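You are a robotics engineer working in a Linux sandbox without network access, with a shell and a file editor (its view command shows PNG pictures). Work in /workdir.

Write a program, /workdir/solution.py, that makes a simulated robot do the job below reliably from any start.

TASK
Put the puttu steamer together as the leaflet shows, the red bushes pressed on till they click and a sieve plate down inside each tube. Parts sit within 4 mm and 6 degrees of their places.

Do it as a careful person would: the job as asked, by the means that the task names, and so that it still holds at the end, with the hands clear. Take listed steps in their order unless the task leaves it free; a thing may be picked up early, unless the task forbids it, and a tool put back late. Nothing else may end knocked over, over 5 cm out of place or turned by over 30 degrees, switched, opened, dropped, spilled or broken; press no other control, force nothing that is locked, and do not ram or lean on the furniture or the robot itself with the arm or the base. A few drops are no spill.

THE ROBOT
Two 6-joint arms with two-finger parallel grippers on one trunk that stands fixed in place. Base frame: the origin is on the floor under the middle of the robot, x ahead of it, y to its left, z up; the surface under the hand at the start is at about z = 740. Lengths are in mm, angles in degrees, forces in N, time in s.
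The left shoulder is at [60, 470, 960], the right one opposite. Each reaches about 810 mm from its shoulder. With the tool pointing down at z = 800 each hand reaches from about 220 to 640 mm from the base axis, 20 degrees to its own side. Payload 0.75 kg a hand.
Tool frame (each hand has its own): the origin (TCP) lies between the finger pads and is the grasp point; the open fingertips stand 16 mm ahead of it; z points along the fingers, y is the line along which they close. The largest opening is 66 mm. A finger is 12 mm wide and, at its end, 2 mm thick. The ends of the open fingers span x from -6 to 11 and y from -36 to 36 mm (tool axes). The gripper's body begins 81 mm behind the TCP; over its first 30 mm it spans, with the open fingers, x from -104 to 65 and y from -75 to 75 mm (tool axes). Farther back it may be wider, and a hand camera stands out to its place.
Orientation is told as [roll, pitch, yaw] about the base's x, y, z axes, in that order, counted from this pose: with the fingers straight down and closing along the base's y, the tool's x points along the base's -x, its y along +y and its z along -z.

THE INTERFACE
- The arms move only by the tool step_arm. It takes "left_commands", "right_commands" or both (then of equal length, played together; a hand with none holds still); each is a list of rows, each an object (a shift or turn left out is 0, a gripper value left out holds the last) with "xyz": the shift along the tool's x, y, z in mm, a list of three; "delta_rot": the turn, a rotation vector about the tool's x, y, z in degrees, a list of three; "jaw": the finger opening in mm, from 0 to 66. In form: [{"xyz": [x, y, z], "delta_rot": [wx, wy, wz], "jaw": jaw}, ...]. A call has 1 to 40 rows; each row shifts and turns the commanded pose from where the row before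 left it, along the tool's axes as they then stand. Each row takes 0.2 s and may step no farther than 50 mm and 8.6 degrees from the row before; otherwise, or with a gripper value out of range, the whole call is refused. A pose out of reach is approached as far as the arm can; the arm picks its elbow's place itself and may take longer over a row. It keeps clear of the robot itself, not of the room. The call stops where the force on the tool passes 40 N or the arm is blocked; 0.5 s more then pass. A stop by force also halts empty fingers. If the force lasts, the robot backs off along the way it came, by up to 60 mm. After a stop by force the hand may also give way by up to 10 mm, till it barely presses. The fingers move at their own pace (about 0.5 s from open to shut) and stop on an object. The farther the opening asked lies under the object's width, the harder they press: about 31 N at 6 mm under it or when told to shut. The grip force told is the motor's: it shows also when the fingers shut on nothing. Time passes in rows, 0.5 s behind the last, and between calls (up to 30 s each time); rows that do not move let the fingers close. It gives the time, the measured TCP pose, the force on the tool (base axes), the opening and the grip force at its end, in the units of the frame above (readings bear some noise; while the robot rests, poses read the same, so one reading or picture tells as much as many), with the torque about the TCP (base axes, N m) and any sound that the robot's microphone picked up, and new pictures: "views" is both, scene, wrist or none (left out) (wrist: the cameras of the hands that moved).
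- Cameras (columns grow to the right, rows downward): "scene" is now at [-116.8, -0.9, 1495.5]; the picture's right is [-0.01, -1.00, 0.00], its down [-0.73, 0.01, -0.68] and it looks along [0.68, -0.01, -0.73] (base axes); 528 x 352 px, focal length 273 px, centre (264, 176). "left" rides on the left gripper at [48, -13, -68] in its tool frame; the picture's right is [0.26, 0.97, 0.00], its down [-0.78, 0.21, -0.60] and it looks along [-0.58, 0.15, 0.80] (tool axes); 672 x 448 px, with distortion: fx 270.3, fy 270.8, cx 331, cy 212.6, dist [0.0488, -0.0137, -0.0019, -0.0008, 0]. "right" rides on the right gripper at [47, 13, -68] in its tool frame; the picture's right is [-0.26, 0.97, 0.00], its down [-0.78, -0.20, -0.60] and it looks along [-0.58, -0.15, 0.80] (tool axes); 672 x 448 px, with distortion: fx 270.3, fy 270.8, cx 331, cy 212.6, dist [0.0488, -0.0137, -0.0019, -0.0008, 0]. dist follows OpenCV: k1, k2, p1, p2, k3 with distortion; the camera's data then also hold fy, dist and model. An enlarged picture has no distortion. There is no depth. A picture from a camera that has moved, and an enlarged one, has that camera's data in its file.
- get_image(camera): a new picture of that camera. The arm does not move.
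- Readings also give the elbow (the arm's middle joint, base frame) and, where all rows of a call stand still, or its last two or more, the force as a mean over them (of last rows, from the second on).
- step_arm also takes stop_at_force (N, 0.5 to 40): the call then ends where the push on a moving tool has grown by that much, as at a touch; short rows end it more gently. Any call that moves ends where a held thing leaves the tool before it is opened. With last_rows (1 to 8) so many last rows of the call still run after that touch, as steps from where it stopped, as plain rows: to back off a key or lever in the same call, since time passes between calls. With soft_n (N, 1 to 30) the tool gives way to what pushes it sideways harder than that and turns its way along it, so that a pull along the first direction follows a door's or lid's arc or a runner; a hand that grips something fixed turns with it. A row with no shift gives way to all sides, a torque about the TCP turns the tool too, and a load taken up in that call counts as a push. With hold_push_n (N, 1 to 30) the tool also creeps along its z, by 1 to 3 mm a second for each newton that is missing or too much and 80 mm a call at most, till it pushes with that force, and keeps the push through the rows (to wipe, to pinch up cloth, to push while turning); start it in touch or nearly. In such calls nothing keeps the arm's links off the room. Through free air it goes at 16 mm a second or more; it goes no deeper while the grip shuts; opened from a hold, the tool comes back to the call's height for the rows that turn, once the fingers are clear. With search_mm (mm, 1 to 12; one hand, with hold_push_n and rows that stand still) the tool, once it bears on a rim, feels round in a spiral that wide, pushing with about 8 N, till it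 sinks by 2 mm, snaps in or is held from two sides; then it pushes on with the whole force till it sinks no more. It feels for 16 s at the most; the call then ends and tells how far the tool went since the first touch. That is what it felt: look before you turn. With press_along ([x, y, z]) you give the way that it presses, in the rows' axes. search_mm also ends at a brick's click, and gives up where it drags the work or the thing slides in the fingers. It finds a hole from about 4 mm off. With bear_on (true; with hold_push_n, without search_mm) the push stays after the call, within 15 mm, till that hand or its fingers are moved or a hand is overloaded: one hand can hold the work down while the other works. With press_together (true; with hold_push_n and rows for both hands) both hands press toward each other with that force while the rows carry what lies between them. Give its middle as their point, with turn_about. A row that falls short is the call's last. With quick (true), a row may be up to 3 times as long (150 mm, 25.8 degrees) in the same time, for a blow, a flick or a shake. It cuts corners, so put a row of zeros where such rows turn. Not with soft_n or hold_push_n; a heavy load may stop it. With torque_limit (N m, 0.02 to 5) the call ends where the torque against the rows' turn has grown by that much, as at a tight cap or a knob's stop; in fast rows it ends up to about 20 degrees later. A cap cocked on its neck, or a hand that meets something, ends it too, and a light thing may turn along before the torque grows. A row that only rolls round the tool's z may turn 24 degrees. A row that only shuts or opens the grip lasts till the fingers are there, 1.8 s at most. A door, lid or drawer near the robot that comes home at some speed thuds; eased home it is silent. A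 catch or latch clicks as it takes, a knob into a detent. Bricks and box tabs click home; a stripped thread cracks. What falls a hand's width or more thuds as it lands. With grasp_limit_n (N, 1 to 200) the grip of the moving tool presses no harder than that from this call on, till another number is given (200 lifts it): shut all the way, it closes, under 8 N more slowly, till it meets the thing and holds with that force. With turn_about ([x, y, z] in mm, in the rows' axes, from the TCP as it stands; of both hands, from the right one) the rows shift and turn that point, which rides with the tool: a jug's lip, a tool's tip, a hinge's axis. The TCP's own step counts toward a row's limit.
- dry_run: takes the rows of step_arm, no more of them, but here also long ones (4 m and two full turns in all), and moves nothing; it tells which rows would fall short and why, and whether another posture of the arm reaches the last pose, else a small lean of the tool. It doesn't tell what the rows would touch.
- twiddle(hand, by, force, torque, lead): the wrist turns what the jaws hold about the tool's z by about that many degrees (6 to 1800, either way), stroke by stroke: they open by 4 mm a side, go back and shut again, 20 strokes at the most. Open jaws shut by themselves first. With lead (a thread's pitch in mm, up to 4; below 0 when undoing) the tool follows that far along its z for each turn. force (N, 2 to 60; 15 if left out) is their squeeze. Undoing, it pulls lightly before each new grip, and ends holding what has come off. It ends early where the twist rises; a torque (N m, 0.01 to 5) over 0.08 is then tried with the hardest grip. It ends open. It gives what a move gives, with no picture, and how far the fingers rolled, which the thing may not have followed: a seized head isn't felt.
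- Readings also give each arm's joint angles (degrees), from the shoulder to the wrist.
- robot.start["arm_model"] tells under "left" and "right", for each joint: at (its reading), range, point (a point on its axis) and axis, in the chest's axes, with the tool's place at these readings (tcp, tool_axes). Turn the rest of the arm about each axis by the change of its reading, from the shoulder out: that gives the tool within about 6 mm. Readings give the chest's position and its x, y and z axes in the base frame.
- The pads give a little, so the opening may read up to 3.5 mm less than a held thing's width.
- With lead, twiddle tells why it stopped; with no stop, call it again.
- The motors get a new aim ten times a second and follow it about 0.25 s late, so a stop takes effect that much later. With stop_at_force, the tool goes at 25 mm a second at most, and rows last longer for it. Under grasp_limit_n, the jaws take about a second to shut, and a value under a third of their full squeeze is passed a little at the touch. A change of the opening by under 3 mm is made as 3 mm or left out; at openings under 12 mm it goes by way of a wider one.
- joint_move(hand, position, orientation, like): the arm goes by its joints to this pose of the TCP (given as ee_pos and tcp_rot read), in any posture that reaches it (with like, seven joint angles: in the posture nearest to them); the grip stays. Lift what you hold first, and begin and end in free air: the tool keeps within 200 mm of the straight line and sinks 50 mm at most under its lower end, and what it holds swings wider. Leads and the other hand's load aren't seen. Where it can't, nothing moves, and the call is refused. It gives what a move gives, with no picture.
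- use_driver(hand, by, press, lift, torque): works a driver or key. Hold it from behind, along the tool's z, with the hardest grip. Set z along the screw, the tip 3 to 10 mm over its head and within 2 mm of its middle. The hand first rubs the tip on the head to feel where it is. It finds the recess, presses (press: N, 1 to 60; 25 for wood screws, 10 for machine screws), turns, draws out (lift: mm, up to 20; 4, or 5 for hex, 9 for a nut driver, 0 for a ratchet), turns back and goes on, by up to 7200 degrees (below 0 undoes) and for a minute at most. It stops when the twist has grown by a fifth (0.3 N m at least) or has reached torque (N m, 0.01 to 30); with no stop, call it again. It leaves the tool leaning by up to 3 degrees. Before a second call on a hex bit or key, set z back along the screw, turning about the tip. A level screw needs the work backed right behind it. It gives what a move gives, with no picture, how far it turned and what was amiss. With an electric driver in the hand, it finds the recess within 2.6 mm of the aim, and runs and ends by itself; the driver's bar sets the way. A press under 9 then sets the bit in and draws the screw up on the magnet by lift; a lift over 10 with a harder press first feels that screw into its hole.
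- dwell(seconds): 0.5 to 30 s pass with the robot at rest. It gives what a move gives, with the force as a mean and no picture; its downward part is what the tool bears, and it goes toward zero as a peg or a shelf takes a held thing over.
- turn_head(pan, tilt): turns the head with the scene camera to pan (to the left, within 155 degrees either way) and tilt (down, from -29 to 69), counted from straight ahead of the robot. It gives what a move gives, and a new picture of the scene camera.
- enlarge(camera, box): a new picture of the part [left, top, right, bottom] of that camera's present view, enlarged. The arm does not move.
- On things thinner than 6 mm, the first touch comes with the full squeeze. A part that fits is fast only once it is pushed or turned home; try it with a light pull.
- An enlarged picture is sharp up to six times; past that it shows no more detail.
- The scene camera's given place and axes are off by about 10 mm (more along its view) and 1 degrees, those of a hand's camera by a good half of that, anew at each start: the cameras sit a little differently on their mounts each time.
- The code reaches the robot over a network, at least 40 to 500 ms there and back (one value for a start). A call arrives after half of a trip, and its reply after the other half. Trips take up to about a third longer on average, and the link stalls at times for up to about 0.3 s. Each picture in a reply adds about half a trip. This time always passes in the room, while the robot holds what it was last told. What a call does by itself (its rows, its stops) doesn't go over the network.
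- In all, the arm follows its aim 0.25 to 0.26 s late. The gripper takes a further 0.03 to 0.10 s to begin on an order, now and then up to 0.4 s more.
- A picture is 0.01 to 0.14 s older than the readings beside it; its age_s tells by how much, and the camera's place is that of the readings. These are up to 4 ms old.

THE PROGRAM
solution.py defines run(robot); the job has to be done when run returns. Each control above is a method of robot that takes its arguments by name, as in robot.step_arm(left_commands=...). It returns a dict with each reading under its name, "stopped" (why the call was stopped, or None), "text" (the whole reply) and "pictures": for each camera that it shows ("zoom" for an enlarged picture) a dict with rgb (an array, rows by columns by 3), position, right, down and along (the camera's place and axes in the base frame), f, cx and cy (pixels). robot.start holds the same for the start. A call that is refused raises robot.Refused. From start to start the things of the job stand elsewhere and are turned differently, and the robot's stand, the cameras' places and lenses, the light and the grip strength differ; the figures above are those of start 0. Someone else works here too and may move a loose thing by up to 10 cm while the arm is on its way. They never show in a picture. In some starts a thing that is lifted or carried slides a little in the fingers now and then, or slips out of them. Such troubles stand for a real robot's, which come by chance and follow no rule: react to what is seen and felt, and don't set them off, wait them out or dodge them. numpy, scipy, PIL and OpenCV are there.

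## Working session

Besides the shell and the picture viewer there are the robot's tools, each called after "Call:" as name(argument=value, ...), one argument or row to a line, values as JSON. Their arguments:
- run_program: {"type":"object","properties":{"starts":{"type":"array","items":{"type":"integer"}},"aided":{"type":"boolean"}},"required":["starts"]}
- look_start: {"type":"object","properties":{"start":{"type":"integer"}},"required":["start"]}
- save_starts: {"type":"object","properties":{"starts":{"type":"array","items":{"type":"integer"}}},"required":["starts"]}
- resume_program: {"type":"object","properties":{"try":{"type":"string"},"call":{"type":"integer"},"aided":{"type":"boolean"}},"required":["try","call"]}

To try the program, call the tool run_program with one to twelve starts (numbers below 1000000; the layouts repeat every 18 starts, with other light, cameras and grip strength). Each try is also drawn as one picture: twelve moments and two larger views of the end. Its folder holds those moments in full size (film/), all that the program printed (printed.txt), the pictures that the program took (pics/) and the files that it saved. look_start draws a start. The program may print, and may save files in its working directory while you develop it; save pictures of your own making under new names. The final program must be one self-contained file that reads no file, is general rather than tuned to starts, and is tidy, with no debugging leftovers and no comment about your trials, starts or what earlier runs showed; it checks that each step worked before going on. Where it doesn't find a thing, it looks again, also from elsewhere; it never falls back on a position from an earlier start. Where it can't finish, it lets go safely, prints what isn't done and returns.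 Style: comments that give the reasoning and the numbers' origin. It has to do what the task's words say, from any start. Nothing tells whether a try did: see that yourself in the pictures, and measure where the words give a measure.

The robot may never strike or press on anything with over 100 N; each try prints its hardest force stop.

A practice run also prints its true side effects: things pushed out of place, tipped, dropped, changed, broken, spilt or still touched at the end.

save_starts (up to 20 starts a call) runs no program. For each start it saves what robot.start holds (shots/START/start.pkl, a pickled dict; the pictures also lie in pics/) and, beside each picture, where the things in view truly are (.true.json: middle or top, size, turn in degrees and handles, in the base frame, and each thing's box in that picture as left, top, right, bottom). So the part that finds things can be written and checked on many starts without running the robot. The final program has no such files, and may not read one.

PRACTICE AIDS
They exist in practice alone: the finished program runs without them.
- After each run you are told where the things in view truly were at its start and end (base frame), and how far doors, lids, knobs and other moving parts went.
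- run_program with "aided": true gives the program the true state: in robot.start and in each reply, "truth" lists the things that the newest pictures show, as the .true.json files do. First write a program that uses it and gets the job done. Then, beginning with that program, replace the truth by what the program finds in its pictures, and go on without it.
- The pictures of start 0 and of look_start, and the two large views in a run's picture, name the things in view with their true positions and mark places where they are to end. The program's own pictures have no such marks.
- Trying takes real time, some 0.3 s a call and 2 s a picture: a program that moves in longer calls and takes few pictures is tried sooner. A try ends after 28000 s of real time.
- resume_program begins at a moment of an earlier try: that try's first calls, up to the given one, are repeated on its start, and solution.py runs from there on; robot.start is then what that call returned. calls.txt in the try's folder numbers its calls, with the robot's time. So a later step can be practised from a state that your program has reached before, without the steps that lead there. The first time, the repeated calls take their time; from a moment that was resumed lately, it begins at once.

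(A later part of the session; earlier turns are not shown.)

```bash
cd /workdir && cat dev/src/10_base.py dev/src/20_shapes.py dev/src/30_view.py
```

```text
"""Puts the puttu steamer together in the leaflet's order: lid, bushes, tubes, sieves, caps.

The parts fit with under 2 mm of play, while the arms' readings are off by degrees. So the
program first calibrates arms and cameras on the parts themselves, by fitting the parts' known
edges to pictures, and keeps refining that fit. Before each fitting it measures the held part
and its seat in the same pictures, lowers the part in closed loop, and then checks the result.

Units are mm, degrees and N. A pose is a 4 x 4 matrix, in the base frame unless told otherwise.
"""
from collections import namedtuple
from contextlib import suppress
from functools import lru_cache
from itertools import product

import cv2
import numpy as np
from scipy.spatial.distance import cdist
from scipy.spatial.transform import Rotation


class Trouble(Exception):
    """A step did not work out; the caller draws back and tries anew."""


class Lost(Trouble):
    """What a step was to build on is not to be seen; the whole table needs a new look."""


# ------------------------------------------------------------------------------------ geometry

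X, Y, Z = np.eye(3)


def turn(vector):
    """Rotation matrix of a rotation vector in degrees."""
    return cv2.Rodrigues(np.radians(vector, dtype=float))[0]


def turn_vector(rotation):
    return Rotation.from_matrix(rotation).as_rotvec(degrees=True)


def pose(position=(0, 0, 0), rotation=None):
    matrix = np.eye(4)
    matrix[:3, 3] = position
    if rotation is not None:
        matrix[:3, :3] = rotation
    return matrix


def inverse(matrix):
    return pose(-matrix[:3, 3] @ matrix[:3, :3], matrix[:3, :3].T)


def raised(matrix, height):
    return pose(height * Z) @ matrix


def carry(matrix, points):
    """Points that are given in a pose's own frame, told in its parent's."""
    return points @ matrix[:3, :3].T + matrix[:3, 3]


def lean_of(matrix):
    """Angle between a pose's z axis and the vertical."""
    return np.degrees(np.arccos(np.clip(matrix[2, 2], -1, 1)))


def lies(place):
    """Whether a part at that place is on its side."""
    return lean_of(place) > 45


def bearing(vector):
    return np.degrees(np.arctan2(vector[1], vector[0]))


def wrap(angle):
    return (angle + 180) % 360 - 180


def unit(vectors):
    return vectors / (np.linalg.norm(vectors, axis=-1, keepdims=True) + 1e-12)


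# ----------------------------------------------------------------------------------- the robot

TABLE = 740.0
DECK_FRONT, DECK_TOP = 175.0, 833.0  # the plate that the arms stand on
SIDES = ("left", "right")
SHOULDERS = {"left": np.array([60.0, 470, 960]), "right": np.array([60.0, -470, 960])}
FINGERS_DOWN = np.diag([-1.0, 1, -1])
# From arm_model, with all joints at zero: each joint's axis, the link behind it and its range.
# The model's third joint is fixed and left out here.
AXES = (-Z, Y, Y, -Z, Y, -Z)
LINKS = (0 * Z, 59.5 * X + 300 * Z, 300 * Z, 0 * Z, 0 * Z, 199.75 * Z)
# The ranges are drawn in: off the stops, off the folded elbow that brings the hand to the shoulder,
# and off the stretched elbow and the straight wrist, where the joints move much for little way.
RANGES = np.array([(-164, 164), (-95, 66), (30, 147), (-150, 150), (14, 116), (-164, 164)])
STRETCH = 10  # how far they may be passed where nothing else reaches
OPEN = 66.0


def tool_at(position, yaw, tilt, lean=0.0):
    """Tool pose with the fingers tilted from straight down toward the bearing yaw."""
    return pose(position, turn(yaw * Z) @ turn(-tilt * Y) @ turn(lean * X) @ FINGERS_DOWN)


def angles_of(tool):
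    """Yaw, tilt and lean, as tool_at takes them."""
    return Rotation.from_matrix(tool[:3, :3] @ FINGERS_DOWN).as_euler("ZYX", True) * (1, -1, 1)


def read_tool(side, joints):
    """The tool pose that the robot reads at these joint readings."""
    matrix = pose(SHOULDERS[side])
    for axis, link, angle in zip(AXES, LINKS, joints):
        matrix = matrix @ pose(rotation=turn(angle * axis)) @ pose(link)
    return matrix


def read_joints(side, tool):
    """Inverse of read_tool, elbow up. Out of reach it gives the stretched arm."""
    wrist = carry(tool, -LINKS[5]) - SHOULDERS[side]
    upper, fore, span = np.linalg.norm([LINKS[1], LINKS[2], wrist], axis=1)
    cosines = np.array([upper**2 - fore**2, fore**2 - upper**2]) + span**2
    inner, outer = np.degrees(np.arccos(np.clip(cosines / (2 * span) / (upper, fore), -1, 1)))
    slope = bearing([wrist[2], np.hypot(*wrist[:2])])
    waist = -bearing(wrist)
    shoulder = slope - inner - bearing(LINKS[1][::-2])
    hand = (turn(-waist * Z) @ turn((slope + outer) * Y)).T @ tool[:3, :3]
    return np.array([waist, shoulder, slope + outer - shoulder, -bearing(hand[:, 2]),
                     lean_of(hand), -bearing(hand[2] * (-1, 1, 1))])


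def leeway(joints):
    """How far each joint is from the nearer end of its range. The shoulder's degrees count
    threefold: far parts need it so near its stop that it has little to spare."""
    return (np.ptp(RANGES, axis=1) / 2 - np.abs(joints - RANGES.mean(1))) * (1, 3, 1, 1, 1, 1)


def hand_balls(jaw):
    """Balls (x, y, z, radius) that fill the hand, in the tool frame. The sizes are those of the
    robot's description, and of the hand's outline in pictures from the side."""
    balls = []
    for z, radius in ((14.5, 1.5), (10, 2), (4, 3), (-4, 4.6), (-15, 6.6), (-30, 9.5),
                      (-48, 10.5), (-66, 10.5)):
        half = min(26, 4.5 + 0.44 * (16 - z)) - radius  # the fingers flare toward their roots
        balls += [(3.5 + x * half, y * (jaw / 2 + radius), z, radius)
                  for x, y in product((-1, -0.33, 0.33, 1), (-1, 1))]
    balls += [(x, y, -87, 14) for x, y in product((-16, 2, 20), range(-63, 64, 21))]  # rail
    balls += [(53, y, -81, 14) for y in (-15, 15)]  # hand camera
    balls += [(x, y, z, 18) for (x, z), y in product(((-89, -108), (-68, -117), (-45, -118)),
                                                     (-9, 9))]  # block across from the camera
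    balls += [(-10, 0, -113, 25), (0, 0, -150, 38), (0, 0, -180, 36), (0, 0, -205, 36)]  # wrist
    return np.array(balls)


def arm_balls(side, joints, tool, hand):
    """The hand's balls at that tool pose, and those of forearm and upper arm."""
    shoulder = SHOULDERS[side]
    elbow = shoulder + turn(-joints[0] * Z) @ turn(joints[1] * Y) @ LINKS[1]
    links = np.vstack([np.linspace(carry(tool, -LINKS[5]), elbow, 11),
                       np.linspace(elbow, shoulder, 8)])
    radii = np.r_[hand[:, 3], np.full(10, 33), np.full(9, 48)]
    return np.c_[np.vstack([carry(tool, hand[:, :3]), links]), radii]


# ----------------------------------------------------------------------------------- the parts
# Each part is told in its own frame: the origin in the middle of its foot, z up. The sizes were
# measured on close pictures. Only edges are listed that show in any light; the bare steel sides
# mirror the table and hardly show.

BRIGHT, WARM = 0, 1  # what changes across an edge: the brightness, or red against green and blue
# A circle; fall is the way (outward, upward) in which the cue falls across it. Some show only on
# the side that is NEAR the camera, or FAR from it.
NEAR, FAR = 1, -1
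Ring = namedtuple("Ring", "radius height cue fall side at", defaults=[0, (0, 0)])
# The two outlines of a cone from (radius, height) low to high; fall is +1 outward, -1 inward.
Flank = namedtuple("Flank", "low high cue fall")
Line = namedtuple("Line", "start end cue fall")


class Shape(namedtuple("Shape", "name patches skins bulk yaws toppled rest",
                       defaults=[(), (), (0,), (), None])):
    """patches: groups of edges that are sought as one. skins: (at, profile) of the surfaces of
    revolution that hide things. bulk: (at, inner radius, outer radius, from height, to height)
    to keep off. yaws: the turns that look different. The tall parts may topple when they slip;
    toppled: the patches that show then, when their steel mirrors the ceiling; rest: their pose
    then, from the table under their middle."""

    __eq__, __hash__ = object.__eq__, object.__hash__


MIDDLE = (0, 0)
NOZZLES = [tuple(46.9 * turn(angle * Z)[:2, 0]) for angle in (90, 210, 330)]

POT = Shape(
    "pot",
    [[Ring(83.3, 79.5, BRIGHT, (1, 0)), Ring(80.1, 79.5, BRIGHT, (-1, 0))]],
    [(MIDDLE, [(0, 0), (72, 0), (86, 14), (91, 35), (83, 79), (80.4, 79)])],
    [(MIDDLE, 0, 91, 0, 60), (MIDDLE, 80, 87, 60, 80)])
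LID = Shape(
    "lid",
    [[Ring(85, 10.4, BRIGHT, (1, 0))],
     [Ring(8.5, 12, BRIGHT, (0, 1)), Ring(10.8, 40, BRIGHT, (-1, 0), FAR),
      Flank((8.5, 12), (10.8, 40), BRIGHT, -1)]]
    + [[Ring(12.15, 27, BRIGHT, (-1, 0), at=at)] for at in NOZZLES],
    [(MIDDLE, [(84.5, 6), (84.5, 10.2), (8.2, 11.5), (10.5, 40), (0, 40)])]
    + [(at, [(14.5, 10.4), (14.5, 26), (0, 26)]) for at in NOZZLES],
    [(MIDDLE, 0, 85, 0, 12), (MIDDLE, 0, 11, 10, 44)] + [(at, 0, 15, 10, 27) for at in NOZZLES],
    range(0, 120, 4))
BUSH = Shape(
    "bush",
    [[Ring(24.2, 2.5, WARM, (1, 0)), Ring(24.3, 13.3, WARM, (1, 0), FAR),
      Ring(23.6, 13.2, BRIGHT, (1, 0), NEAR), Ring(14.9, 2.2, WARM, (-1, 0)),
      Ring(15.4, 14, BRIGHT, (-1, 0)), Flank((24.4, 1.5), (24.4, 12.8), WARM, 1)]],
    [(MIDDLE, [(15.6, 1.5), (24.1, 1.5), (24.1, 12.8), (22.2, 14.5), (16.8, 14.5), (15.6, 13.5),
               (15.6, 1.5)])],
    [(MIDDLE, 15, 24.5, 0, 15)])
TUBE = Shape(
    "tube",
    [[Ring(25.9, 124.3, BRIGHT, (-1, 0)), Ring(28.3, 124.3, BRIGHT, (1, 0))],
     [Ring(29, 55.4, BRIGHT, (0, 1), NEAR), Ring(27.9, 94.9, BRIGHT, (0, -1), NEAR),
      Flank((29, 55.4), (29, 94.8), BRIGHT, -1)],
     [Ring(19.6, 18, BRIGHT, (-1, 0))]],
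    [(MIDDLE, [(27.5, 0), (27.5, 124), (26.4, 124), (26.4, 0)])],
    [(MIDDLE, 26, 28, 0, 125), (MIDDLE, 0, 29, 0, 95)],
    toppled=[[Ring(29, 55.4, BRIGHT, (0, 1), NEAR), Ring(28.5, 94.9, BRIGHT, (0, -1), NEAR),
              Ring(28, 0, BRIGHT, (0, -1), NEAR), Ring(28, 0, WARM, (0, 1), NEAR),
              Ring(25.9, 124.3, BRIGHT, (-1, 0)), Ring(28, 125, BRIGHT, (0, 1), NEAR),
              Flank((28, 0), (28, 55), BRIGHT, 1), Flank((28, 95), (28, 125), BRIGHT, 1),
              Flank((28, 0), (28, 55), WARM, -1), Flank((29, 55), (29, 95), WARM, -1)]],
    rest=pose((-62, 0, 28.5), turn(90 * Y)))
SIEVE = Shape(
    "sieve",
    [[Ring(24.4, 2, WARM, (-1, 0))], [Ring(5.1, 113.4, BRIGHT, (1, 0), FAR)]],
    [(MIDDLE, [(23.7, 1.8), (2, 1.8), (2, 101), (5.6, 101), (5.6, 113), (0, 113)])],
    [(MIDDLE, 0, 24.2, 0, 2), (MIDDLE, 0, 6.5, 0, 114)],
    toppled=[[Flank((2.05, 2), (2.05, 101), WARM, -1), Ring(6, 113.6, WARM, (0, -1), NEAR),
              Flank((5.9, 101), (5.9, 113), WARM, -1), Flank((5.8, 101), (5.8, 113), BRIGHT, 1),
              Ring(24.3, 0, WARM, (0, 1), NEAR), Ring(24.3, 0, BRIGHT, (0, -1), NEAR),
              Ring(24.3, 2, WARM, (0, -1), NEAR), Ring(24.3, 2, BRIGHT, (0, 1), NEAR)]],
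    rest=pose((-56, 0, 23.9), turn(99 * Y)))
CAP = Shape(
    "cap",
    [[Ring(27.1, 19.5, BRIGHT, (1, 0)), Ring(7.9, 22.5, BRIGHT, (0, 1)),
      Ring(9.9, 36.3, BRIGHT, (-1, 0), FAR), Flank((7.9, 22.5), (9.9, 36.3), BRIGHT, -1)]],
    [(MIDDLE, [(31.5, 0), (31.5, 10), (26.8, 19.3), (7.6, 22.3), (9.6, 36.3), (0, 36.3)])],
    [(MIDDLE, 0, 32, 0, 21), (MIDDLE, 0, 10, 20, 40)])
# The leaflet's board, which leans back; its frame stands under the middle of its lower edge.
BOARD_WIDTH, BOARD_TOP, BOARD_DEPTH = 420.0, 135 * X + 265 * Z, 193.0
LEAFLET = Shape(
    "leaflet",
    [[Line(-BOARD_WIDTH / 2 * Y, BOARD_WIDTH / 2 * Y, BRIGHT, -X)]
     + [Line(side * BOARD_WIDTH / 2, side * BOARD_WIDTH / 2 + 0.4 * BOARD_TOP, BRIGHT, side)
        for side in (-Y, Y)]],
    yaws=range(-40, 41, 2))
# The parts and their numbers, as the leaflet shows them.
KIT = ((POT, 1), (LID, 1), (BUSH, 3), (TUBE, 3), (CAP, 3), (SIEVE, 3))


def size_of(shape):
    """A part's radius and height."""
    return np.max([(outer, top) for _, _, outer, _, top in shape.bulk], 0)


def axis_of(shape, place):
    """Points from the foot to the top of a part at that place."""
    return carry(place, np.linspace(0 * Z, size_of(shape)[1] * Z, 7))


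def fingertips(jaw):
    """The outline of the fingers' ends as their own camera sees it, in the tool frame: front, tip
    and back, triangulated at several openings. The second figure counts from the pad outward."""
    lines = (((8.05, 1.76, 16), (12.3, 10.07, -4), -X), ((8, 0.2, 16), (-0.5, 0.05, 15.65), -Z),
             ((-2, 0.17, 14), (-9.1, 2.12, -6), X))
    return Shape("fingertips", [
        [Line(*(np.array([start, end]) + jaw / 2 * Y) * (1, way, 1), BRIGHT, fall)
         for start, end, fall in lines] for way in (-1, 1)])


def edge_points(edge, eye, scale):
    """Points along an edge as seen from eye, some 4 px apart (scale is in px per mm), with their
    tangents and the way that the cue falls."""
    if isinstance(edge, Ring):
        angles = np.linspace(0, 2 * np.pi, int(np.clip(1.5 * edge.radius * scale, 24, 80)), False)
        out = np.outer(np.cos(angles), X) + np.outer(np.sin(angles), Y)
        out = out[edge.side * (out[:, :2] @ (eye[:2] - edge.at) - edge.radius) >= 0]
        return np.c_[edge.radius * out + (*edge.at, edge.height),
                     np.outer(out[:, 0], Y) - np.outer(out[:, 1], X),
                     edge.fall[0] * out + edge.fall[1] * Z]
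    if isinstance(edge, Line):
        run = edge.end - edge.start
        count = int(np.clip(np.linalg.norm(run) * scale / 4, 3, 30))
        points = edge.start + np.outer(np.linspace(0.1, 0.9, count), run)
        return np.c_[points, np.tile(np.r_[unit(run), edge.fall], (count, 1))]
    (r0, h0), (r1, h1) = edge.low, edge.high
    cosine = (r0 + (r1 - r0) / (h1 - h0) * (eye[2] - h0)) / np.hypot(*eye[:2])
    lines = [np.empty((0, 9))]
    for way in (-1, 1) if abs(cosine) < 0.9 else ():
        out = turn((bearing(eye) + way * np.degrees(np.arccos(cosine))) * Z)[:, 0]
        line = Line(r0 * out + h0 * Z, r1 * out + h1 * Z, edge.cue, edge.fall * out)
        lines.append(edge_points(line, eye, scale))
    return np.vstack(lines)


def behind_skins(shape, points, eye):
    """Which points the shape hides from eye; all in the shape's frame."""
    hidden = np.zeros(len(points), bool)
    length = np.linalg.norm(eye - points, axis=1, keepdims=True)
    ray = (eye - points) / length
    for at, profile in shape.skins:
        # Each piece of the profile is a cone; a flat one is given a tiny rise.
        start = points - (*at, 0)
        (r0, h0), (r1, h1) = np.transpose(profile[:-1]), np.transpose(profile[1:])
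        h1 = h1 + 0.01 * (h0 == h1)
        slope = (r1 - r0) / (h1 - h0)
        radius, growth = r0 + slope * (start[:, 2:] - h0), slope * ray[:, 2:]
        a = (ray[:, :2] ** 2).sum(1, keepdims=True) - growth**2
        b = (start[:, :2] * ray[:, :2]).sum(1, keepdims=True) - radius * growth
        c = (start[:, :2] ** 2).sum(1, keepdims=True) - radius**2
        with np.errstate(all="ignore"):
            for way in (-1, 1):
                along = (way * np.sqrt(b * b - a * c) - b) / a
                height = start[:, 2:] + along * ray[:, 2:]
                hidden |= ((along > 0.7) & (along < length)
                           & ((height - h0) * (height - h1) < 0)).any(1)
    return hidden


def behind_balls(balls, points, eye):
    """Which points the balls hide from eye."""
    length = np.linalg.norm(points - eye, axis=1, keepdims=True)
    centres = balls[:, :3] - eye
    along = ((points - eye) / length) @ centres.T
    nearest = np.clip(along, 0, length)
    return ((centres**2).sum(1) + nearest * (nearest - 2 * along) < balls[:, 3] ** 2).any(1)


# ------------------------------------------------------------------------------------ pictures

def camera_pose(picture):
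    left, _, right = np.linalg.svd(np.transpose([picture[k] for k in ("right", "down", "along")]))
    return pose(picture["position"], left @ right)


class View:
    """A picture with its lens, and the state of the arms when it was taken."""

    BINS = 16  # the directions of edges that are told apart
    # Steps of the two cues per px that count as a sure edge.
    FULL_STEP = (0.06, 0.025)

    def __init__(self, picture, camera, joints, jaws):
        self.camera, self.joints, self.jaws = camera, joints, jaws
        self.focal = np.array([picture["f"], picture.get("fy", picture["f"])])
        self.centre = np.array([picture["cx"], picture["cy"]]) - 0.5  # counted from pixel middles
        self.distortion = picture.get("dist")
        self.size = np.array(picture["rgb"].shape[1::-1])
        # Logarithms make both cues blind to exposure and colour cast; the 14 tames dark grain.
        smooth = cv2.GaussianBlur(picture["rgb"].astype(np.float32), (0, 0), 0.8)
        red, green, blue = np.log(smooth + 14).transpose(2, 0, 1)
        cues = np.dstack([(red + green + blue) / 3, red - (green + blue) / 2])
        self.cues = cues / np.float32(self.FULL_STEP)

    def project(self, points):
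        """Pixels of points that are given in the camera's frame."""
        flat = points[..., :2] / np.maximum(points[..., 2:], 1)
        if self.distortion is not None:
            k1, k2, p1, p2, _ = self.distortion
            square = np.minimum((flat**2).sum(-1, keepdims=True), 2.6)  # beyond lies no picture
            flat = (flat * (1 + k1 * square + k2 * square**2 + 2 * flat @ [[p2], [p1]])
                    + square * (p2, p1))
        return flat * self.focal + self.centre

    def inside(self, pixels):
        return ((pixels > 3) & (pixels < self.size - 4)).all(-1)

    @lru_cache(maxsize=2)
    def gradient(self, cue):
        return [cv2.Sobel(self.cues[..., cue], cv2.CV_32F, *order, scale=1 / 8)
                for order in ((1, 0), (0, 1))]

    @lru_cache(maxsize=4 * BINS)  # both cues of two views
    def edge_map(self, cue, direction):
        """For each pixel, how surely (0 to 255) within 2 px of it the cue rises that way."""
        dx, dy = self.gradient(cue)
        cos, sin = turn(direction * 360 / self.BINS * Z)[:2, 0].tolist()
        rise = dx * cos + dy * sin - 1.5 * np.abs(dy * cos - dx * sin)
        spread = cv2.dilate((np.clip(rise, 0, 1) * 255).astype(np.uint8), np.ones((3, 3)))
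        return cv2.blur(spread, (3, 3))

    def edge_maps(self, edges):
        """The map that each of the edge points is to be sought in."""
        directions = np.round(bearing(edges.normal.T) * self.BINS / 360).astype(int) % self.BINS
        return [self.edge_map(*key) for key in zip(edges.cue.tolist(), directions.tolist())]

    def shift_scores(self, edges, reach):
        """For each shift of the edges by up to reach px, how many of their points meet an edge."""
        size = 2 * reach + 1
        scores = np.zeros((size, size), np.float32)
        corners = np.round(edges.pixel).astype(int) - reach
        for edge_map, (u, v) in zip(self.edge_maps(edges), corners):
            window = edge_map[max(v, 0):v + size, max(u, 0):u + size]
            scores[max(-v, 0):, max(-u, 0):][:window.shape[0], :window.shape[1]] += window
        return scores / 255

    def nearest_edges(self, edges, reach):
        """How far along its normal each point's true edge lies, in px, and how sure that is."""
        steps = np.arange(-reach - 1, reach + 2)
        across = edges.normal[:, ::-1] * (1, -1)
        profile = 0
        for aside in (-1.5, 0, 1.5):
            at = ((edges.pixel + aside * across)[:, None]
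                  + steps[:, None] * edges.normal[:, None]).astype(np.float32)
            profile += cv2.remap(self.cues, at, None, cv2.INTER_LINEAR,
                                 borderMode=cv2.BORDER_REPLICATE) / 3
        rows = np.arange(len(edges))
        profile = profile[rows, :, edges.cue]
        # Back from the logarithm, which would draw each edge toward its dark side.
        light = np.exp(profile * self.FULL_STEP[BRIGHT])
        light /= light.mean(1, keepdims=True) * self.FULL_STEP[BRIGHT]
        profile = np.where(edges.cue[:, None] == BRIGHT, light, profile)
        rise = (profile[:, 2:] - profile[:, :-2]) / 2
        peaks = np.where((rise[:, 1:-1] >= rise[:, :-2]) & (rise[:, 1:-1] > rise[:, 2:]),
                         np.maximum(rise[:, 1:-1], 0), 0)
        best = (peaks * np.exp(-2 * (steps[2:-2] / reach) ** 2)).argmax(1)
        # A parabola through the peak and its neighbours gives the fraction of a pixel.
        before, peak, after = (rise[rows, best + k] for k in range(3))
        bend = np.minimum(before - 2 * peak + after, -1e-6)
        offset = steps[2:-2][best] + (before - after) / 2 / bend
        sure = np.clip(1.5 * peaks[rows, best] - 0.25, 0, 1)
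        return np.where(sure > 0, offset, 0), sure


class Edges:
    """The edge points of a shape at a place, as a camera at eye would show them."""

    def __init__(self, shape, place, view, eye):
        to_camera = inverse(eye) @ place
        seen_from = inverse(to_camera)[:3, 3]
        scale = view.focal[0] / np.linalg.norm(seen_from - 40 * Z)
        patches = shape.toppled if shape.toppled and lies(place) else shape.patches
        rows = [(edge_points(edge, seen_from, scale), edge.cue, number)
                for number, patch in enumerate(patches) for edge in patch]
        points, tangents, falls = np.split(np.vstack([row[0] for row in rows]), 3, axis=1)
        self.cue, self.patch = np.repeat([row[1:] for row in rows],
                                         [len(row[0]) for row in rows], axis=0).T
        self.point = carry(place, points)
        self.pixel = view.project(carry(to_camera, points))
        # slope[i] holds how point i's pixel changes with its place in the base frame.
        nudged = [view.project(carry(inverse(eye), self.point + 0.1 * axis)) for axis in (X, Y, Z)]
        self.slope = (np.stack(nudged, axis=2) - self.pixel[..., None]) / 0.1
        along, fall = (np.einsum("nij,nj->ni", self.slope, vectors @ place[:3, :3].T)
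                       for vectors in (tangents, falls))
        normal = unit(along[:, ::-1] * (1, -1))
        self.normal = normal * -np.sign((normal * fall).sum(1, keepdims=True))  # the cue rises
        self.ahead = carry(to_camera, points)[:, 2] > 20

    def __len__(self):
        return len(self.point)

    def only(self, which):
        some = object.__new__(Edges)
        some.__dict__ = {name: values[which] for name, values in vars(self).items()}
        return some

    def twist_slope(self):
        """How each pixel changes with a small shift and a small turn about the base's origin."""
        return np.concatenate([self.slope, np.cross(self.point[:, None], self.slope)], axis=2)
```

```bash
cd /workdir && cat dev/src/40_scene.py dev/src/50_plan.py
```

```text
# -------------------------------------------------------------------- what is where, and how surely

class Frame:
    """A pose relative to a parent frame, perhaps through a joint, that is known only roughly.
    Its six errors (three shifts, three turns, in its own axes) are part of the scene's state."""

    round = False  # whether a turn about its z changes nothing

    def __init__(self, scene, parent, local, spread, joint=None):
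        self.parent, self.local, self.joint = parent, local, joint
        self.errors = slice(6 * len(scene.frames), 6 * len(scene.frames) + 6)
        scene.frames.append(self)
        scene.covariance = np.pad(scene.covariance, (0, 6))
        scene.loosen(self, spread)

    def chain(self, joints=None):
        """The frames from the base to this one, each with its pose."""
        chain = self.parent.chain(joints) if self.parent else []
        above = chain[-1][1] if chain else np.eye(4)
        if self.joint:
            side, number = self.joint
            above = above @ pose(rotation=turn(joints[side][number] * AXES[number]))
        return chain + [(self, above @ self.local)]

    def pose(self, joints=None):
        return self.chain(joints)[-1][1]

    def twists(self, joints, size):
        """How each error of the scene shifts this frame and turns it about the base's origin."""
        twists = np.zeros((6, size))
        for frame, place in self.chain(joints):
            twists[:, frame.errors] = twist_of(place)
        return twists


def twist_of(place):
    """Turns small shifts and turns in a pose's own axes into such about the base's origin."""
    axes = place[:3, :3]
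    return np.block([[axes, np.radians(np.cross(place[:3, 3], axes.T).T)],
                     [np.zeros((3, 3)), np.radians(axes)]])


class Thing(Frame):
    """A part or the leaflet. Its parent is None on the table, a hand's grip, or what it sits on."""

    def __init__(self, scene, shape, place, spread):
        self.shape, self.squash = shape, np.eye(4)
        self.round = shape.name not in ("pot", "lid", "leaflet")
        super().__init__(scene, None, place, spread)
        self.seat, self.clicked, self.home = None, False, False
        scene.things.append(self)


def on_table(shift, yaw):
    """The spread of something that stands flat."""
    return shift, shift, 0.2, 0.1, 0.1, yaw


class Sight(namedtuple("Sight", "due found")):
    """How many of a thing's edge points should have shown in some views, and how many did."""

    @property
    def share(self):
        return self.found / max(self.due, 15)

    @property
    def gone(self):
        """No more edges are found than a picture has there by chance."""
        return self.due >= 20 and self.share < 0.3


class Scene:
    """One joint estimate of the things' places and of the errors of the arms and cameras: a
    Kalman filter whose measurements are the things' edges in pictures."""

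    # What one picture can tell about a thing at best, as the shapes are no more exact than that.
    SHAPE_SPREAD = np.array([0.2, 0.2, 0.3, 0.25, 0.25, 0.25])
    # The readings' errors as the robot's description gives them, laid on the frame before each
    # joint: some mm at the base and the fingers, degrees in the joints and most in the wrist.
    ARM_SPREADS = ((4, 4, 4, 0.1, 0.1, 1.5), (0, 0, 0, 0, 1.5, 0), (0.5, 0.5, 0.5, 0, 1.5, 0),
                   (0.5, 0.5, 0.5, 0, 0, 4), (0, 0, 0, 0, 3, 0), (0, 0, 0, 0, 0, 4),
                   (0.5, 0.5, 1, 0, 0, 0))

    def __init__(self, head, mounts):
        self.frames, self.things, self.covariance = [], [], np.zeros((0, 0))
        self.wanted, self.known_table = KIT, None
        self.errors_of_sight = []  # (shape, position) of parts that were not there on a closer look
        self.cameras = {"scene": Frame(self, None, head, (6, 6, 10, 1, 1, 1))}
        self.tools, self.grips = {}, {}
        for side in SIDES:
            frame = Frame(self, None, pose(SHOULDERS[side]), self.ARM_SPREADS[0])
            for number, link in enumerate(LINKS):
                frame = Frame(self, frame, pose(link), self.ARM_SPREADS[number + 1], (side, number))
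            self.tools[side] = frame
            self.cameras[side] = Frame(self, frame, mounts[side], (4, 4, 7, 0.6, 0.6, 0.6))
            self.grips[side] = Frame(self, frame, np.eye(4), np.zeros(6))

    def loosen(self, frame, spread):
        """The frame may have moved by about so much."""
        if isinstance(frame, Thing) and frame.parent is None and lies(frame.local):
            spread = np.take(spread, (2, 1, 0, 5, 4, 3))  # its x has taken the place of its z
        self.covariance[frame.errors, frame.errors] += np.diag(
            np.square(spread) * (1, 1, 1, 1, 1, not frame.round))

    def put(self, frame, parent, local, spread):
        """The frame is known anew, whatever was known of it before."""
        frame.parent, frame.local = parent, local
        self.covariance[frame.errors] = self.covariance[:, frame.errors] = 0
        self.loosen(frame, spread)

    def correct(self, errors):
        for frame in self.frames:
            error = errors[frame.errors]
            frame.local = frame.local @ pose(error[:3], turn(error[3:]))

    def of(self, shape):
        return [thing for thing in self.things if thing.shape is shape]

    def loose(self):
        return [thing for thing in self.on(None) if thing.shape is not LEAFLET]

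    def seated(self):
        return [thing for thing in self.things if isinstance(thing.parent, Thing)]

    def on(self, thing):
        return [other for other in self.things if other.parent is thing]

    def forget(self, thing):
        """The thing is not where it was believed to be, and so neither is what sat on it."""
        self.things.remove(thing)
        for other in self.on(thing):
            self.forget(other)

    def mistrust(self, shape, place):
        """How much to take off a part's share near places where the pictures have misled."""
        return sum(0.12 * np.exp(-np.linalg.norm(at - place[:3, 3]) / 120)
                   for other, at in self.errors_of_sight if other is shape)

    def missing(self):
        """The shapes of which some part is not known to be anywhere."""
        return [shape for shape, count in self.wanted if len(self.of(shape)) < count]

    def robot_balls(self, side, joints, jaw):
        return arm_balls(side, joints[side], self.tools[side].pose(joints), hand_balls(jaw))

    def hidden(self, joints, jaws, eye, points):
        """Which points lie behind the things, the arms or the deck."""
        with np.errstate(all="ignore"):
            share = (DECK_FRONT + 2 - points[:, 0]) / (eye[0] - points[:, 0])
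            hidden = (share > 0) & (share < 1) & (
                points[:, 2] + share * (eye[2] - points[:, 2]) < DECK_TOP + 2)
        for side in SIDES:
            balls = self.robot_balls(side, joints, jaws[side])
            balls[:, 3] = 1.1 * balls[:, 3] + 1  # to close the gaps between them
            outside = np.linalg.norm(balls[:, :3] - eye, axis=1) > balls[:, 3] + 4
            hidden |= behind_balls(balls[outside], points, eye)
        for thing in self.things:
            if thing.shape.skins:
                place = thing.pose(joints)
                radius, top = size_of(thing.shape)
                bound = np.r_[carry(place, top / 2 * Z), np.hypot(radius, top / 2)]
                near = ~hidden & behind_balls(bound[None], points, eye)
                hidden[near] = behind_skins(thing.shape, carry(inverse(place), points[near]),
                                            carry(inverse(place), eye))
        return hidden

    def sights(self, views, fingers):
        """For each thing in each view: its visible edges, and how the errors move it there."""
        sights, size = [], len(self.covariance)
        for view in views:
            camera = self.cameras[view.camera]
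            eye = camera.pose(view.joints)
            shown = []
            for thing in self.things:
                edges = Edges(thing.shape, thing.pose(view.joints) @ thing.squash, view, eye)
                if thing.shape is SIEVE and isinstance(thing.parent, Thing):
                    edges = edges.only(edges.cue == BRIGHT)  # its plate shows only on the table
                shown.append((thing, edges.only(edges.ahead & view.inside(edges.pixel))))
            hidden = self.hidden(view.joints, view.jaws, eye[:3, 3],
                                 np.vstack([edges.point for _, edges in shown]))
            masks = np.split(~hidden, np.cumsum([len(edges) for _, edges in shown]))
            shown = [(thing, edges.only(mask)) for (thing, edges), mask in zip(shown, masks)]
            if fingers and view.camera in SIDES:
                tool = self.tools[view.camera]
                edges = Edges(fingertips(view.jaws[view.camera]), tool.pose(view.joints), view, eye)
                shown.append((tool, edges.only(view.inside(edges.pixel))))
            camera_twists = camera.twists(view.joints, size)
            sights += [(view, frame, edges, frame.twists(view.joints, size) - camera_twists)
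                       for frame, edges in shown if len(edges) >= 10]
        return sights

    def match(self, views, fingers):
        """Brings the estimate within a pixel or two of the views, from as far off as its spread
        allows. Each patch is sought over its whole range; the patches are then taken one by one,
        each narrowing the range of the rest. Several are tried as the first."""
        slopes, maps, noises = [], [], []
        for view, _, edges, twists in self.sights(views, fingers):
            for number in np.unique(edges.patch):
                patch = edges.only(edges.patch == number)
                if len(patch) >= 10:
                    slope = patch.twist_slope().mean(0) @ twists
                    spread = np.sqrt(np.diag(slope @ self.covariance @ slope.T).max())
                    found = view.shift_scores(patch, int(min(3.5 * spread + 3, 90)))
                    slopes.append(slope)
                    # About a third of a patch's points meet some edge by chance.
                    maps.append((found - 0.35 * len(patch)) * min(1, 50 / len(patch)))
                    # An arc or a line tells little along itself.
                    noises.append(np.linalg.inv(patch.normal.T @ patch.normal / len(patch)
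                                                + 0.002 * np.eye(2)))
        if not maps:
            return
        gain = self.covariance @ np.vstack(slopes).T
        spreads = np.vstack(slopes) @ gain
        order = list(np.argsort([-scores.max() for scores in maps]))
        tries = [take_in_turn([first] + [n for n in order if n != first], maps, noises, spreads)
                 for first in order[:5]]
        self.correct(gain @ max(tries, key=lambda one: one[0])[1])

    def fit(self, views, search=True, fingers=False, since=None):
        """Takes the views into the estimate. Gives a Sight for each thing. With since, a state
        from snapshot, all that was learned after it is replaced by these views."""
        places, covariance = since or self.snapshot()
        if search:
            self.match(views, fingers)
        size = len(covariance)
        for reach in (5, 4, 3, 2, 2):  # px, narrowing as the estimate settles
            weight, pull, counts = np.zeros((size, size)), np.zeros(size), {}
            for view, frame, edges, twists in self.sights(views, fingers):
                offset, sure = view.nearest_edges(edges, reach)
                counts[frame] = counts.get(frame, 0) + np.array(
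                    [len(edges), (sure * (np.abs(offset) < 1)).sum()])
                slope = np.einsum("ni,nij->nj", edges.normal, edges.twist_slope())
                # Edges are good to half a pixel; those that lie far off belong to something else.
                weighted = slope.T * sure / (1 + (3 * offset / reach) ** 2) ** 2 / 0.5**2
                slack = twist_of(frame.pose(view.joints)) * self.SHAPE_SPREAD
                weighted = np.linalg.solve(np.eye(6) + weighted @ slope @ slack @ slack.T, weighted)
                weight += twists.T @ (weighted @ slope) @ twists
                pull += twists.T @ (weighted @ offset)
            # One step of an iterated Kalman filter, which counts from the estimate at the start.
            moves = np.array([inverse(old) @ frame.local
                              for old, frame in zip(places, self.frames)])
            moved = np.c_[moves[:, :3, 3], turn_vector(moves[:, :3, :3])].ravel()
            after = np.linalg.solve(np.eye(size) + covariance @ weight, covariance)
            self.correct(after @ (pull + weight @ moved) - moved)
        self.covariance = (after + after.T) / 2
        return {thing: Sight(*counts.get(thing, (0, 0))) for thing in self.things}

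    def snapshot(self):
        return [frame.local for frame in self.frames], self.covariance.copy()

    def restore(self, snapshot):
        places, covariance = snapshot
        self.covariance = covariance.copy()
        for frame, place in zip(self.frames, places):
            frame.local = place

    def fit_doubting(self, views, doubts):
        """As fit. But each doubt (frame, spread, thing) says that this frame may have jumped by so
        much; that is taken as true if clearly more of that thing's edges are then found."""
        start = self.snapshot()
        best, state = self.fit(views), self.snapshot()
        for frame, spread, thing in doubts:
            if best[thing].share < 0.7:
                self.restore(start)
                self.loosen(frame, spread)
                sights = self.fit(views)
                if sights[thing].share > 0.4 and sights[thing].found > 1.3 * best[thing].found + 5:
                    debug("jumped", thing.shape.name, best[thing], sights[thing])
                    best, state = sights, self.snapshot()
        self.restore(state)
        return best

    def scan(self, view, shape, box, step, yaws=(0,), height=TABLE, rest=np.eye(4)):
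        """Slides a shape over a box (x from, x to, y from, y to) of the table. Gives the best
        places as (share of its edges found, pose), the best first."""
        eye = self.cameras[view.camera].pose(view.joints)
        to_camera, found = inverse(eye), []
        # Over a block of 12 x 12 steps the same edges show, and run the same way.
        offsets = np.array(list(product(np.arange(-5.5, 6) * step, repeat=2))) @ [X, Y]
        blocks = [np.arange(low + 6 * step, high + 6 * step, 12 * step)
                  for low, high in (box[:2], box[2:])]
        for x, y, yaw in product(*blocks, yaws):
            place = pose((x, y, height), turn(yaw * Z)) @ rest
            edges = Edges(shape, place, view, eye)
            edges = edges.only(~behind_skins(shape, carry(inverse(place), edges.point),
                                             carry(inverse(place), eye[:3, 3])))
            if not (edges.ahead.all() and view.inside(edges.pixel).any()):
                continue
            pixels = view.project(carry(to_camera, edges.point)[:, None] + offsets @ eye[:3, :3])
            pixels = np.clip(pixels + 0.5, 0, view.size - 1).astype(int)
            shares = np.mean([edge_map[at[:, 1], at[:, 0]]
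                              for edge_map, at in zip(view.edge_maps(edges), pixels)], axis=0) / 255
            found.append((shares.max(), pose(offsets[shares.argmax()]) @ place))
        return sorted(found, key=lambda one: -one[0])


def take_in_turn(order, maps, noises, spreads):
    """Gives each patch in turn its likeliest shift, given those before it. Returns the total
    evidence, and weights w such that spreads @ w are the shifts that all patches then have."""
    total, taken, shifts = 0, [], []
    expected, left = np.zeros(len(spreads)), spreads.copy()
    noise = np.zeros_like(spreads)
    for number in order:
        rows = [2 * number, 2 * number + 1]
        noise[np.ix_(rows, rows)] = noises[number]
        spread = left[np.ix_(rows, rows)] + noises[number]
        (a, b), (_, c) = sharpness = np.linalg.inv(spread)
        steps = np.arange(len(maps[number])) - len(maps[number]) // 2
        du, dv = steps - expected[rows[0]], steps[:, None] - expected[rows[1]]
        evidence = maps[number] - (a * du**2 + 2 * b * du * dv + c * dv**2) / 2
        v, u = np.unravel_index(evidence.argmax(), evidence.shape)
        # The wider the range, the likelier a match by chance.
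        worth = evidence[v, u] - np.log(np.linalg.det(spread) / np.linalg.det(noises[number])) / 2
        if worth > 0:
            gain = left[:, rows] @ sharpness
            expected += gain @ (steps[[u, v]] - expected[rows])
            left -= gain @ left[rows]
            total, taken, shifts = total + worth, taken + rows, shifts + list(steps[[u, v]])
    weights = np.zeros(len(spreads))
    weights[taken] = np.linalg.solve((spreads + noise)[np.ix_(taken, taken)], shifts)
    return total, weights


# ------------------------------------------------------------------------------- keeping clear

class Obstacles:
    """All that one arm has to keep off, as upright hollow cylinders, boxes and balls."""

    def __init__(self, scene, joints, jaws, side, without=()):
        # (pose, inner radius, outer radius, from height, to height): the arms' bases.
        rings = [(pose((x, y, 0)), 0, 70, DECK_TOP, 990) for x, y, _ in SHOULDERS.values()]
        # (pose, low corner, high corner): the deck, the table, the trunk and the wall to the right.
        # While a part is missing, it may stand anywhere on the table.
        floor = TABLE + max([size_of(shape)[1] for shape in scene.missing()], default=0)
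        boxes = [(np.eye(4), (-400, -650, DECK_TOP - 60), (DECK_FRONT, 650, DECK_TOP)),
                 (np.eye(4), (0, -2000, 0), (2000, 2000, floor)),
                 (np.eye(4), (-400, -280, 0), (20, 280, 2000)),
                 (np.eye(4), (0, -2000, 0), (2000, -650, 2000))]
        for thing in scene.things:
            if thing in without:
                continue
            place = thing.pose(joints)
            rings += [(place @ pose((*at, 0)), *sizes) for at, *sizes in thing.shape.bulk]
            if thing.shape is LEAFLET:
                board = place @ pose(rotation=turn(bearing(BOARD_TOP[::-2]) * Y))
                half, length = BOARD_WIDTH / 2 + 5, np.linalg.norm(BOARD_TOP)
                x, _, z = BOARD_TOP / 2  # its prop stands behind and under its middle
                boxes += [(board, (-5, -half, 0), (60, half, length + 5)),
                          (place, (x, -half, 0), (BOARD_DEPTH, half, z))]
        self.ring_frames, self.box_frames = (np.array([inverse(one[0]) for one in group])
                                             for group in (rings, boxes))
        inner, outer, low, high = np.transpose([ring[1:] for ring in rings])
        inner = np.where(inner > 0, inner, -outer)
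        self.ring_low, self.ring_high = np.c_[inner, low][:, None], np.c_[outer, high][:, None]
        self.box_low, self.box_high = (np.array([box[n] for box in boxes])[:, None] for n in (1, 2))
        self.loose_top = max([floor] + [TABLE + size_of(thing.shape)[1] for thing in scene.loose()])
        self.count = len(boxes) + len(rings) + 1
        other = other_side(side)
        self.other_arm = scene.robot_balls(other, joints, jaws[other])

    def gaps(self, balls):
        """The gap between the balls and each obstacle: the deck's first, the other arm's last."""
        in_rings, in_boxes = (
            balls[:, :3] @ frames[:, :3, :3].transpose(0, 2, 1) + frames[:, None, :3, 3]
            for frames in (self.ring_frames, self.box_frames))
        in_rings = np.dstack([np.hypot(in_rings[..., 0], in_rings[..., 1]), in_rings[..., 2]])
        gaps = []
        for points, low, high in ((in_boxes, self.box_low, self.box_high),
                                  (in_rings, self.ring_low, self.ring_high)):
            beyond = np.maximum(low - points, points - high)
            distance = np.linalg.norm(np.maximum(beyond, 0), axis=2) + np.minimum(beyond.max(2), 0)
            gaps.append((distance - balls[:, 3]).min(1))
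        between = cdist(balls[:, :3], self.other_arm[:, :3]) - balls[:, 3:] - self.other_arm[:, 3]
        return np.r_[gaps[0], gaps[1], between.min() - 20]  # the robot wants room between its arms


def other_side(side):
    return SIDES[side == "left"]


def outline_balls(shape):
    """Small balls on the outside of a part, in its own frame."""
    return np.array([(*(at + outer * turn(angle * Z)[:2, 0]), height, 1)
                     for at, _, outer, low, high in shape.bulk
                     for angle in np.linspace(0, 360, int(6 + outer / 3), False)
                     for height in np.linspace(low, high, int(2 + (high - low) / 50))])


class Planner:
    """Finds the ways of one arm, with the given opening and load, among the obstacles."""

    def __init__(self, arm, obstacles, jaw, load=None):
        self.arm, self.obstacles = arm, obstacles
        self.hand = hand_balls(jaw) if load is None else np.vstack([hand_balls(jaw), load])

    def gaps(self, tool, slack=0):
        """The gaps at a tool pose, or None if the joints would pass their ranges plus slack."""
        joints = self.arm.joints_for(tool)
        if leeway(joints).min() < -slack:
            return None
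        side = self.arm.side
        gaps = self.obstacles.gaps(arm_balls(side, joints, tool, self.hand)[:-8])  # to the elbow
        if gaps[0] < 60:
            # The robot itself keeps up to 10 mm off its deck, and goes by its readings for that.
            as_read = arm_balls(side, joints, read_tool(side, joints), self.hand)[:-8]
            gaps[0] = min(gaps[0], self.obstacles.gaps(as_read)[0] - 10)
        return gaps

    def gaps_over(self, tool, heights):
        """The least gaps at these heights over a tool pose, or None if one is out of range."""
        gaps = []
        for height in heights:
            gaps.append(self.gaps(raised(tool, height), STRETCH))
            if gaps[-1] is None:
                return None
        return np.min(gaps, axis=0)

    def margins(self, margin):
        """That margin to all but the deck, to which the gap has one already."""
        return np.r_[8, np.full(self.obstacles.count - 1, margin)]

    def clear(self, tool, margin, slack=0):
        gaps = self.gaps(tool, slack)
        return gaps is not None and (gaps >= margin).all()

    def polar(self, tool):
        """Reach, bearing, height and the tool's angles, about the shoulder. Straight lines in
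        these terms are the arm's natural arcs, and keep a held part upright."""
        offset = tool[:3, 3] - SHOULDERS[self.arm.side]
        yaw, tilt, lean = angles_of(tool)
        return np.array([np.hypot(*offset[:2]), bearing(offset), tool[2, 3],
                         wrap(yaw - bearing(offset)), tilt, lean])

    def leg(self, start, end):
        """Tool poses from start to end, both polar, at most 28 mm and 7 degrees apart."""
        reach, swing, rise, yaw, tilt, lean = end - start
        length = np.linalg.norm([reach, np.radians(swing) * max(start[0], end[0]), rise])
        count = int(max(length / 28, np.linalg.norm([swing + yaw, tilt, lean]) / 7)) + 1
        shoulder = SHOULDERS[self.arm.side] * (1, 1, 0)
        return [tool_at(shoulder + turn(swing * Z) @ (reach, 0, height), swing + yaw, tilt, lean)
                for reach, swing, height, yaw, tilt, lean in np.linspace(start, end, count + 1)[1:]]

    def way(self, start, goal, margin):
        """Tool poses from start to goal that keep margin, or as much as the ends have; or None."""
        ends = [self.gaps(start, slack=180), self.gaps(goal, STRETCH)]
        if ends[1] is None:
            return None
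        margins = np.minimum(margin, np.min(ends, axis=0) - 1)
        first, last = self.polar(start), self.polar(goal)
        # Loose parts may have been moved unseen, so a way that passes over them all is best.
        hang = np.max([self.hand[:, 3] - self.hand[:, :3] @ end[2, :3] for end in (start, goal)])
        for stops in self.detours(first, last, self.obstacles.loose_top + hang + 25):
            stops = [first, *stops, last]
            tools = [tool for a, b in zip(stops, stops[1:]) for tool in self.leg(a, b)]
            # Every fourth pose first: most ways that fail, fail over a stretch.
            if all(self.clear(tool, margins, STRETCH)
                   for n in (2, 0, 1, 3) for tool in tools[n::4]):
                return tools
        return None

    @staticmethod
    def detours(first, last, cruise):
        """The stops of one way after another, the best first: straight if that is high enough,
        then up and across, drawn in where the arm is far out, and at last by random stops."""
        low = min(first[2], last[2])
        if low > cruise or np.abs(first - last)[:2].max() < 3:
            yield []
        heights = sorted(np.arange(low + 15, 1230, 30), key=lambda z: (z < cruise, abs(z - cruise)))
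        for height, nearer in product(heights, (0, 50, 120)):
            yield [np.r_[end[0] - nearer * (end[0] > 400), end[1], max(end[2], height), end[3:]]
                   for end in (first, last)]
        yield []
        random = np.random.default_rng(0)
        for _ in range(300):
            yield [first + share * (last - first) + random.normal((-20, 0, 70, 0, 0, 0),
                                                                  (70, 12, 60, 15, 0, 0))
                   for share in np.sort(random.uniform(-0.2, 1.2, 2)).clip(0, 1)]
```

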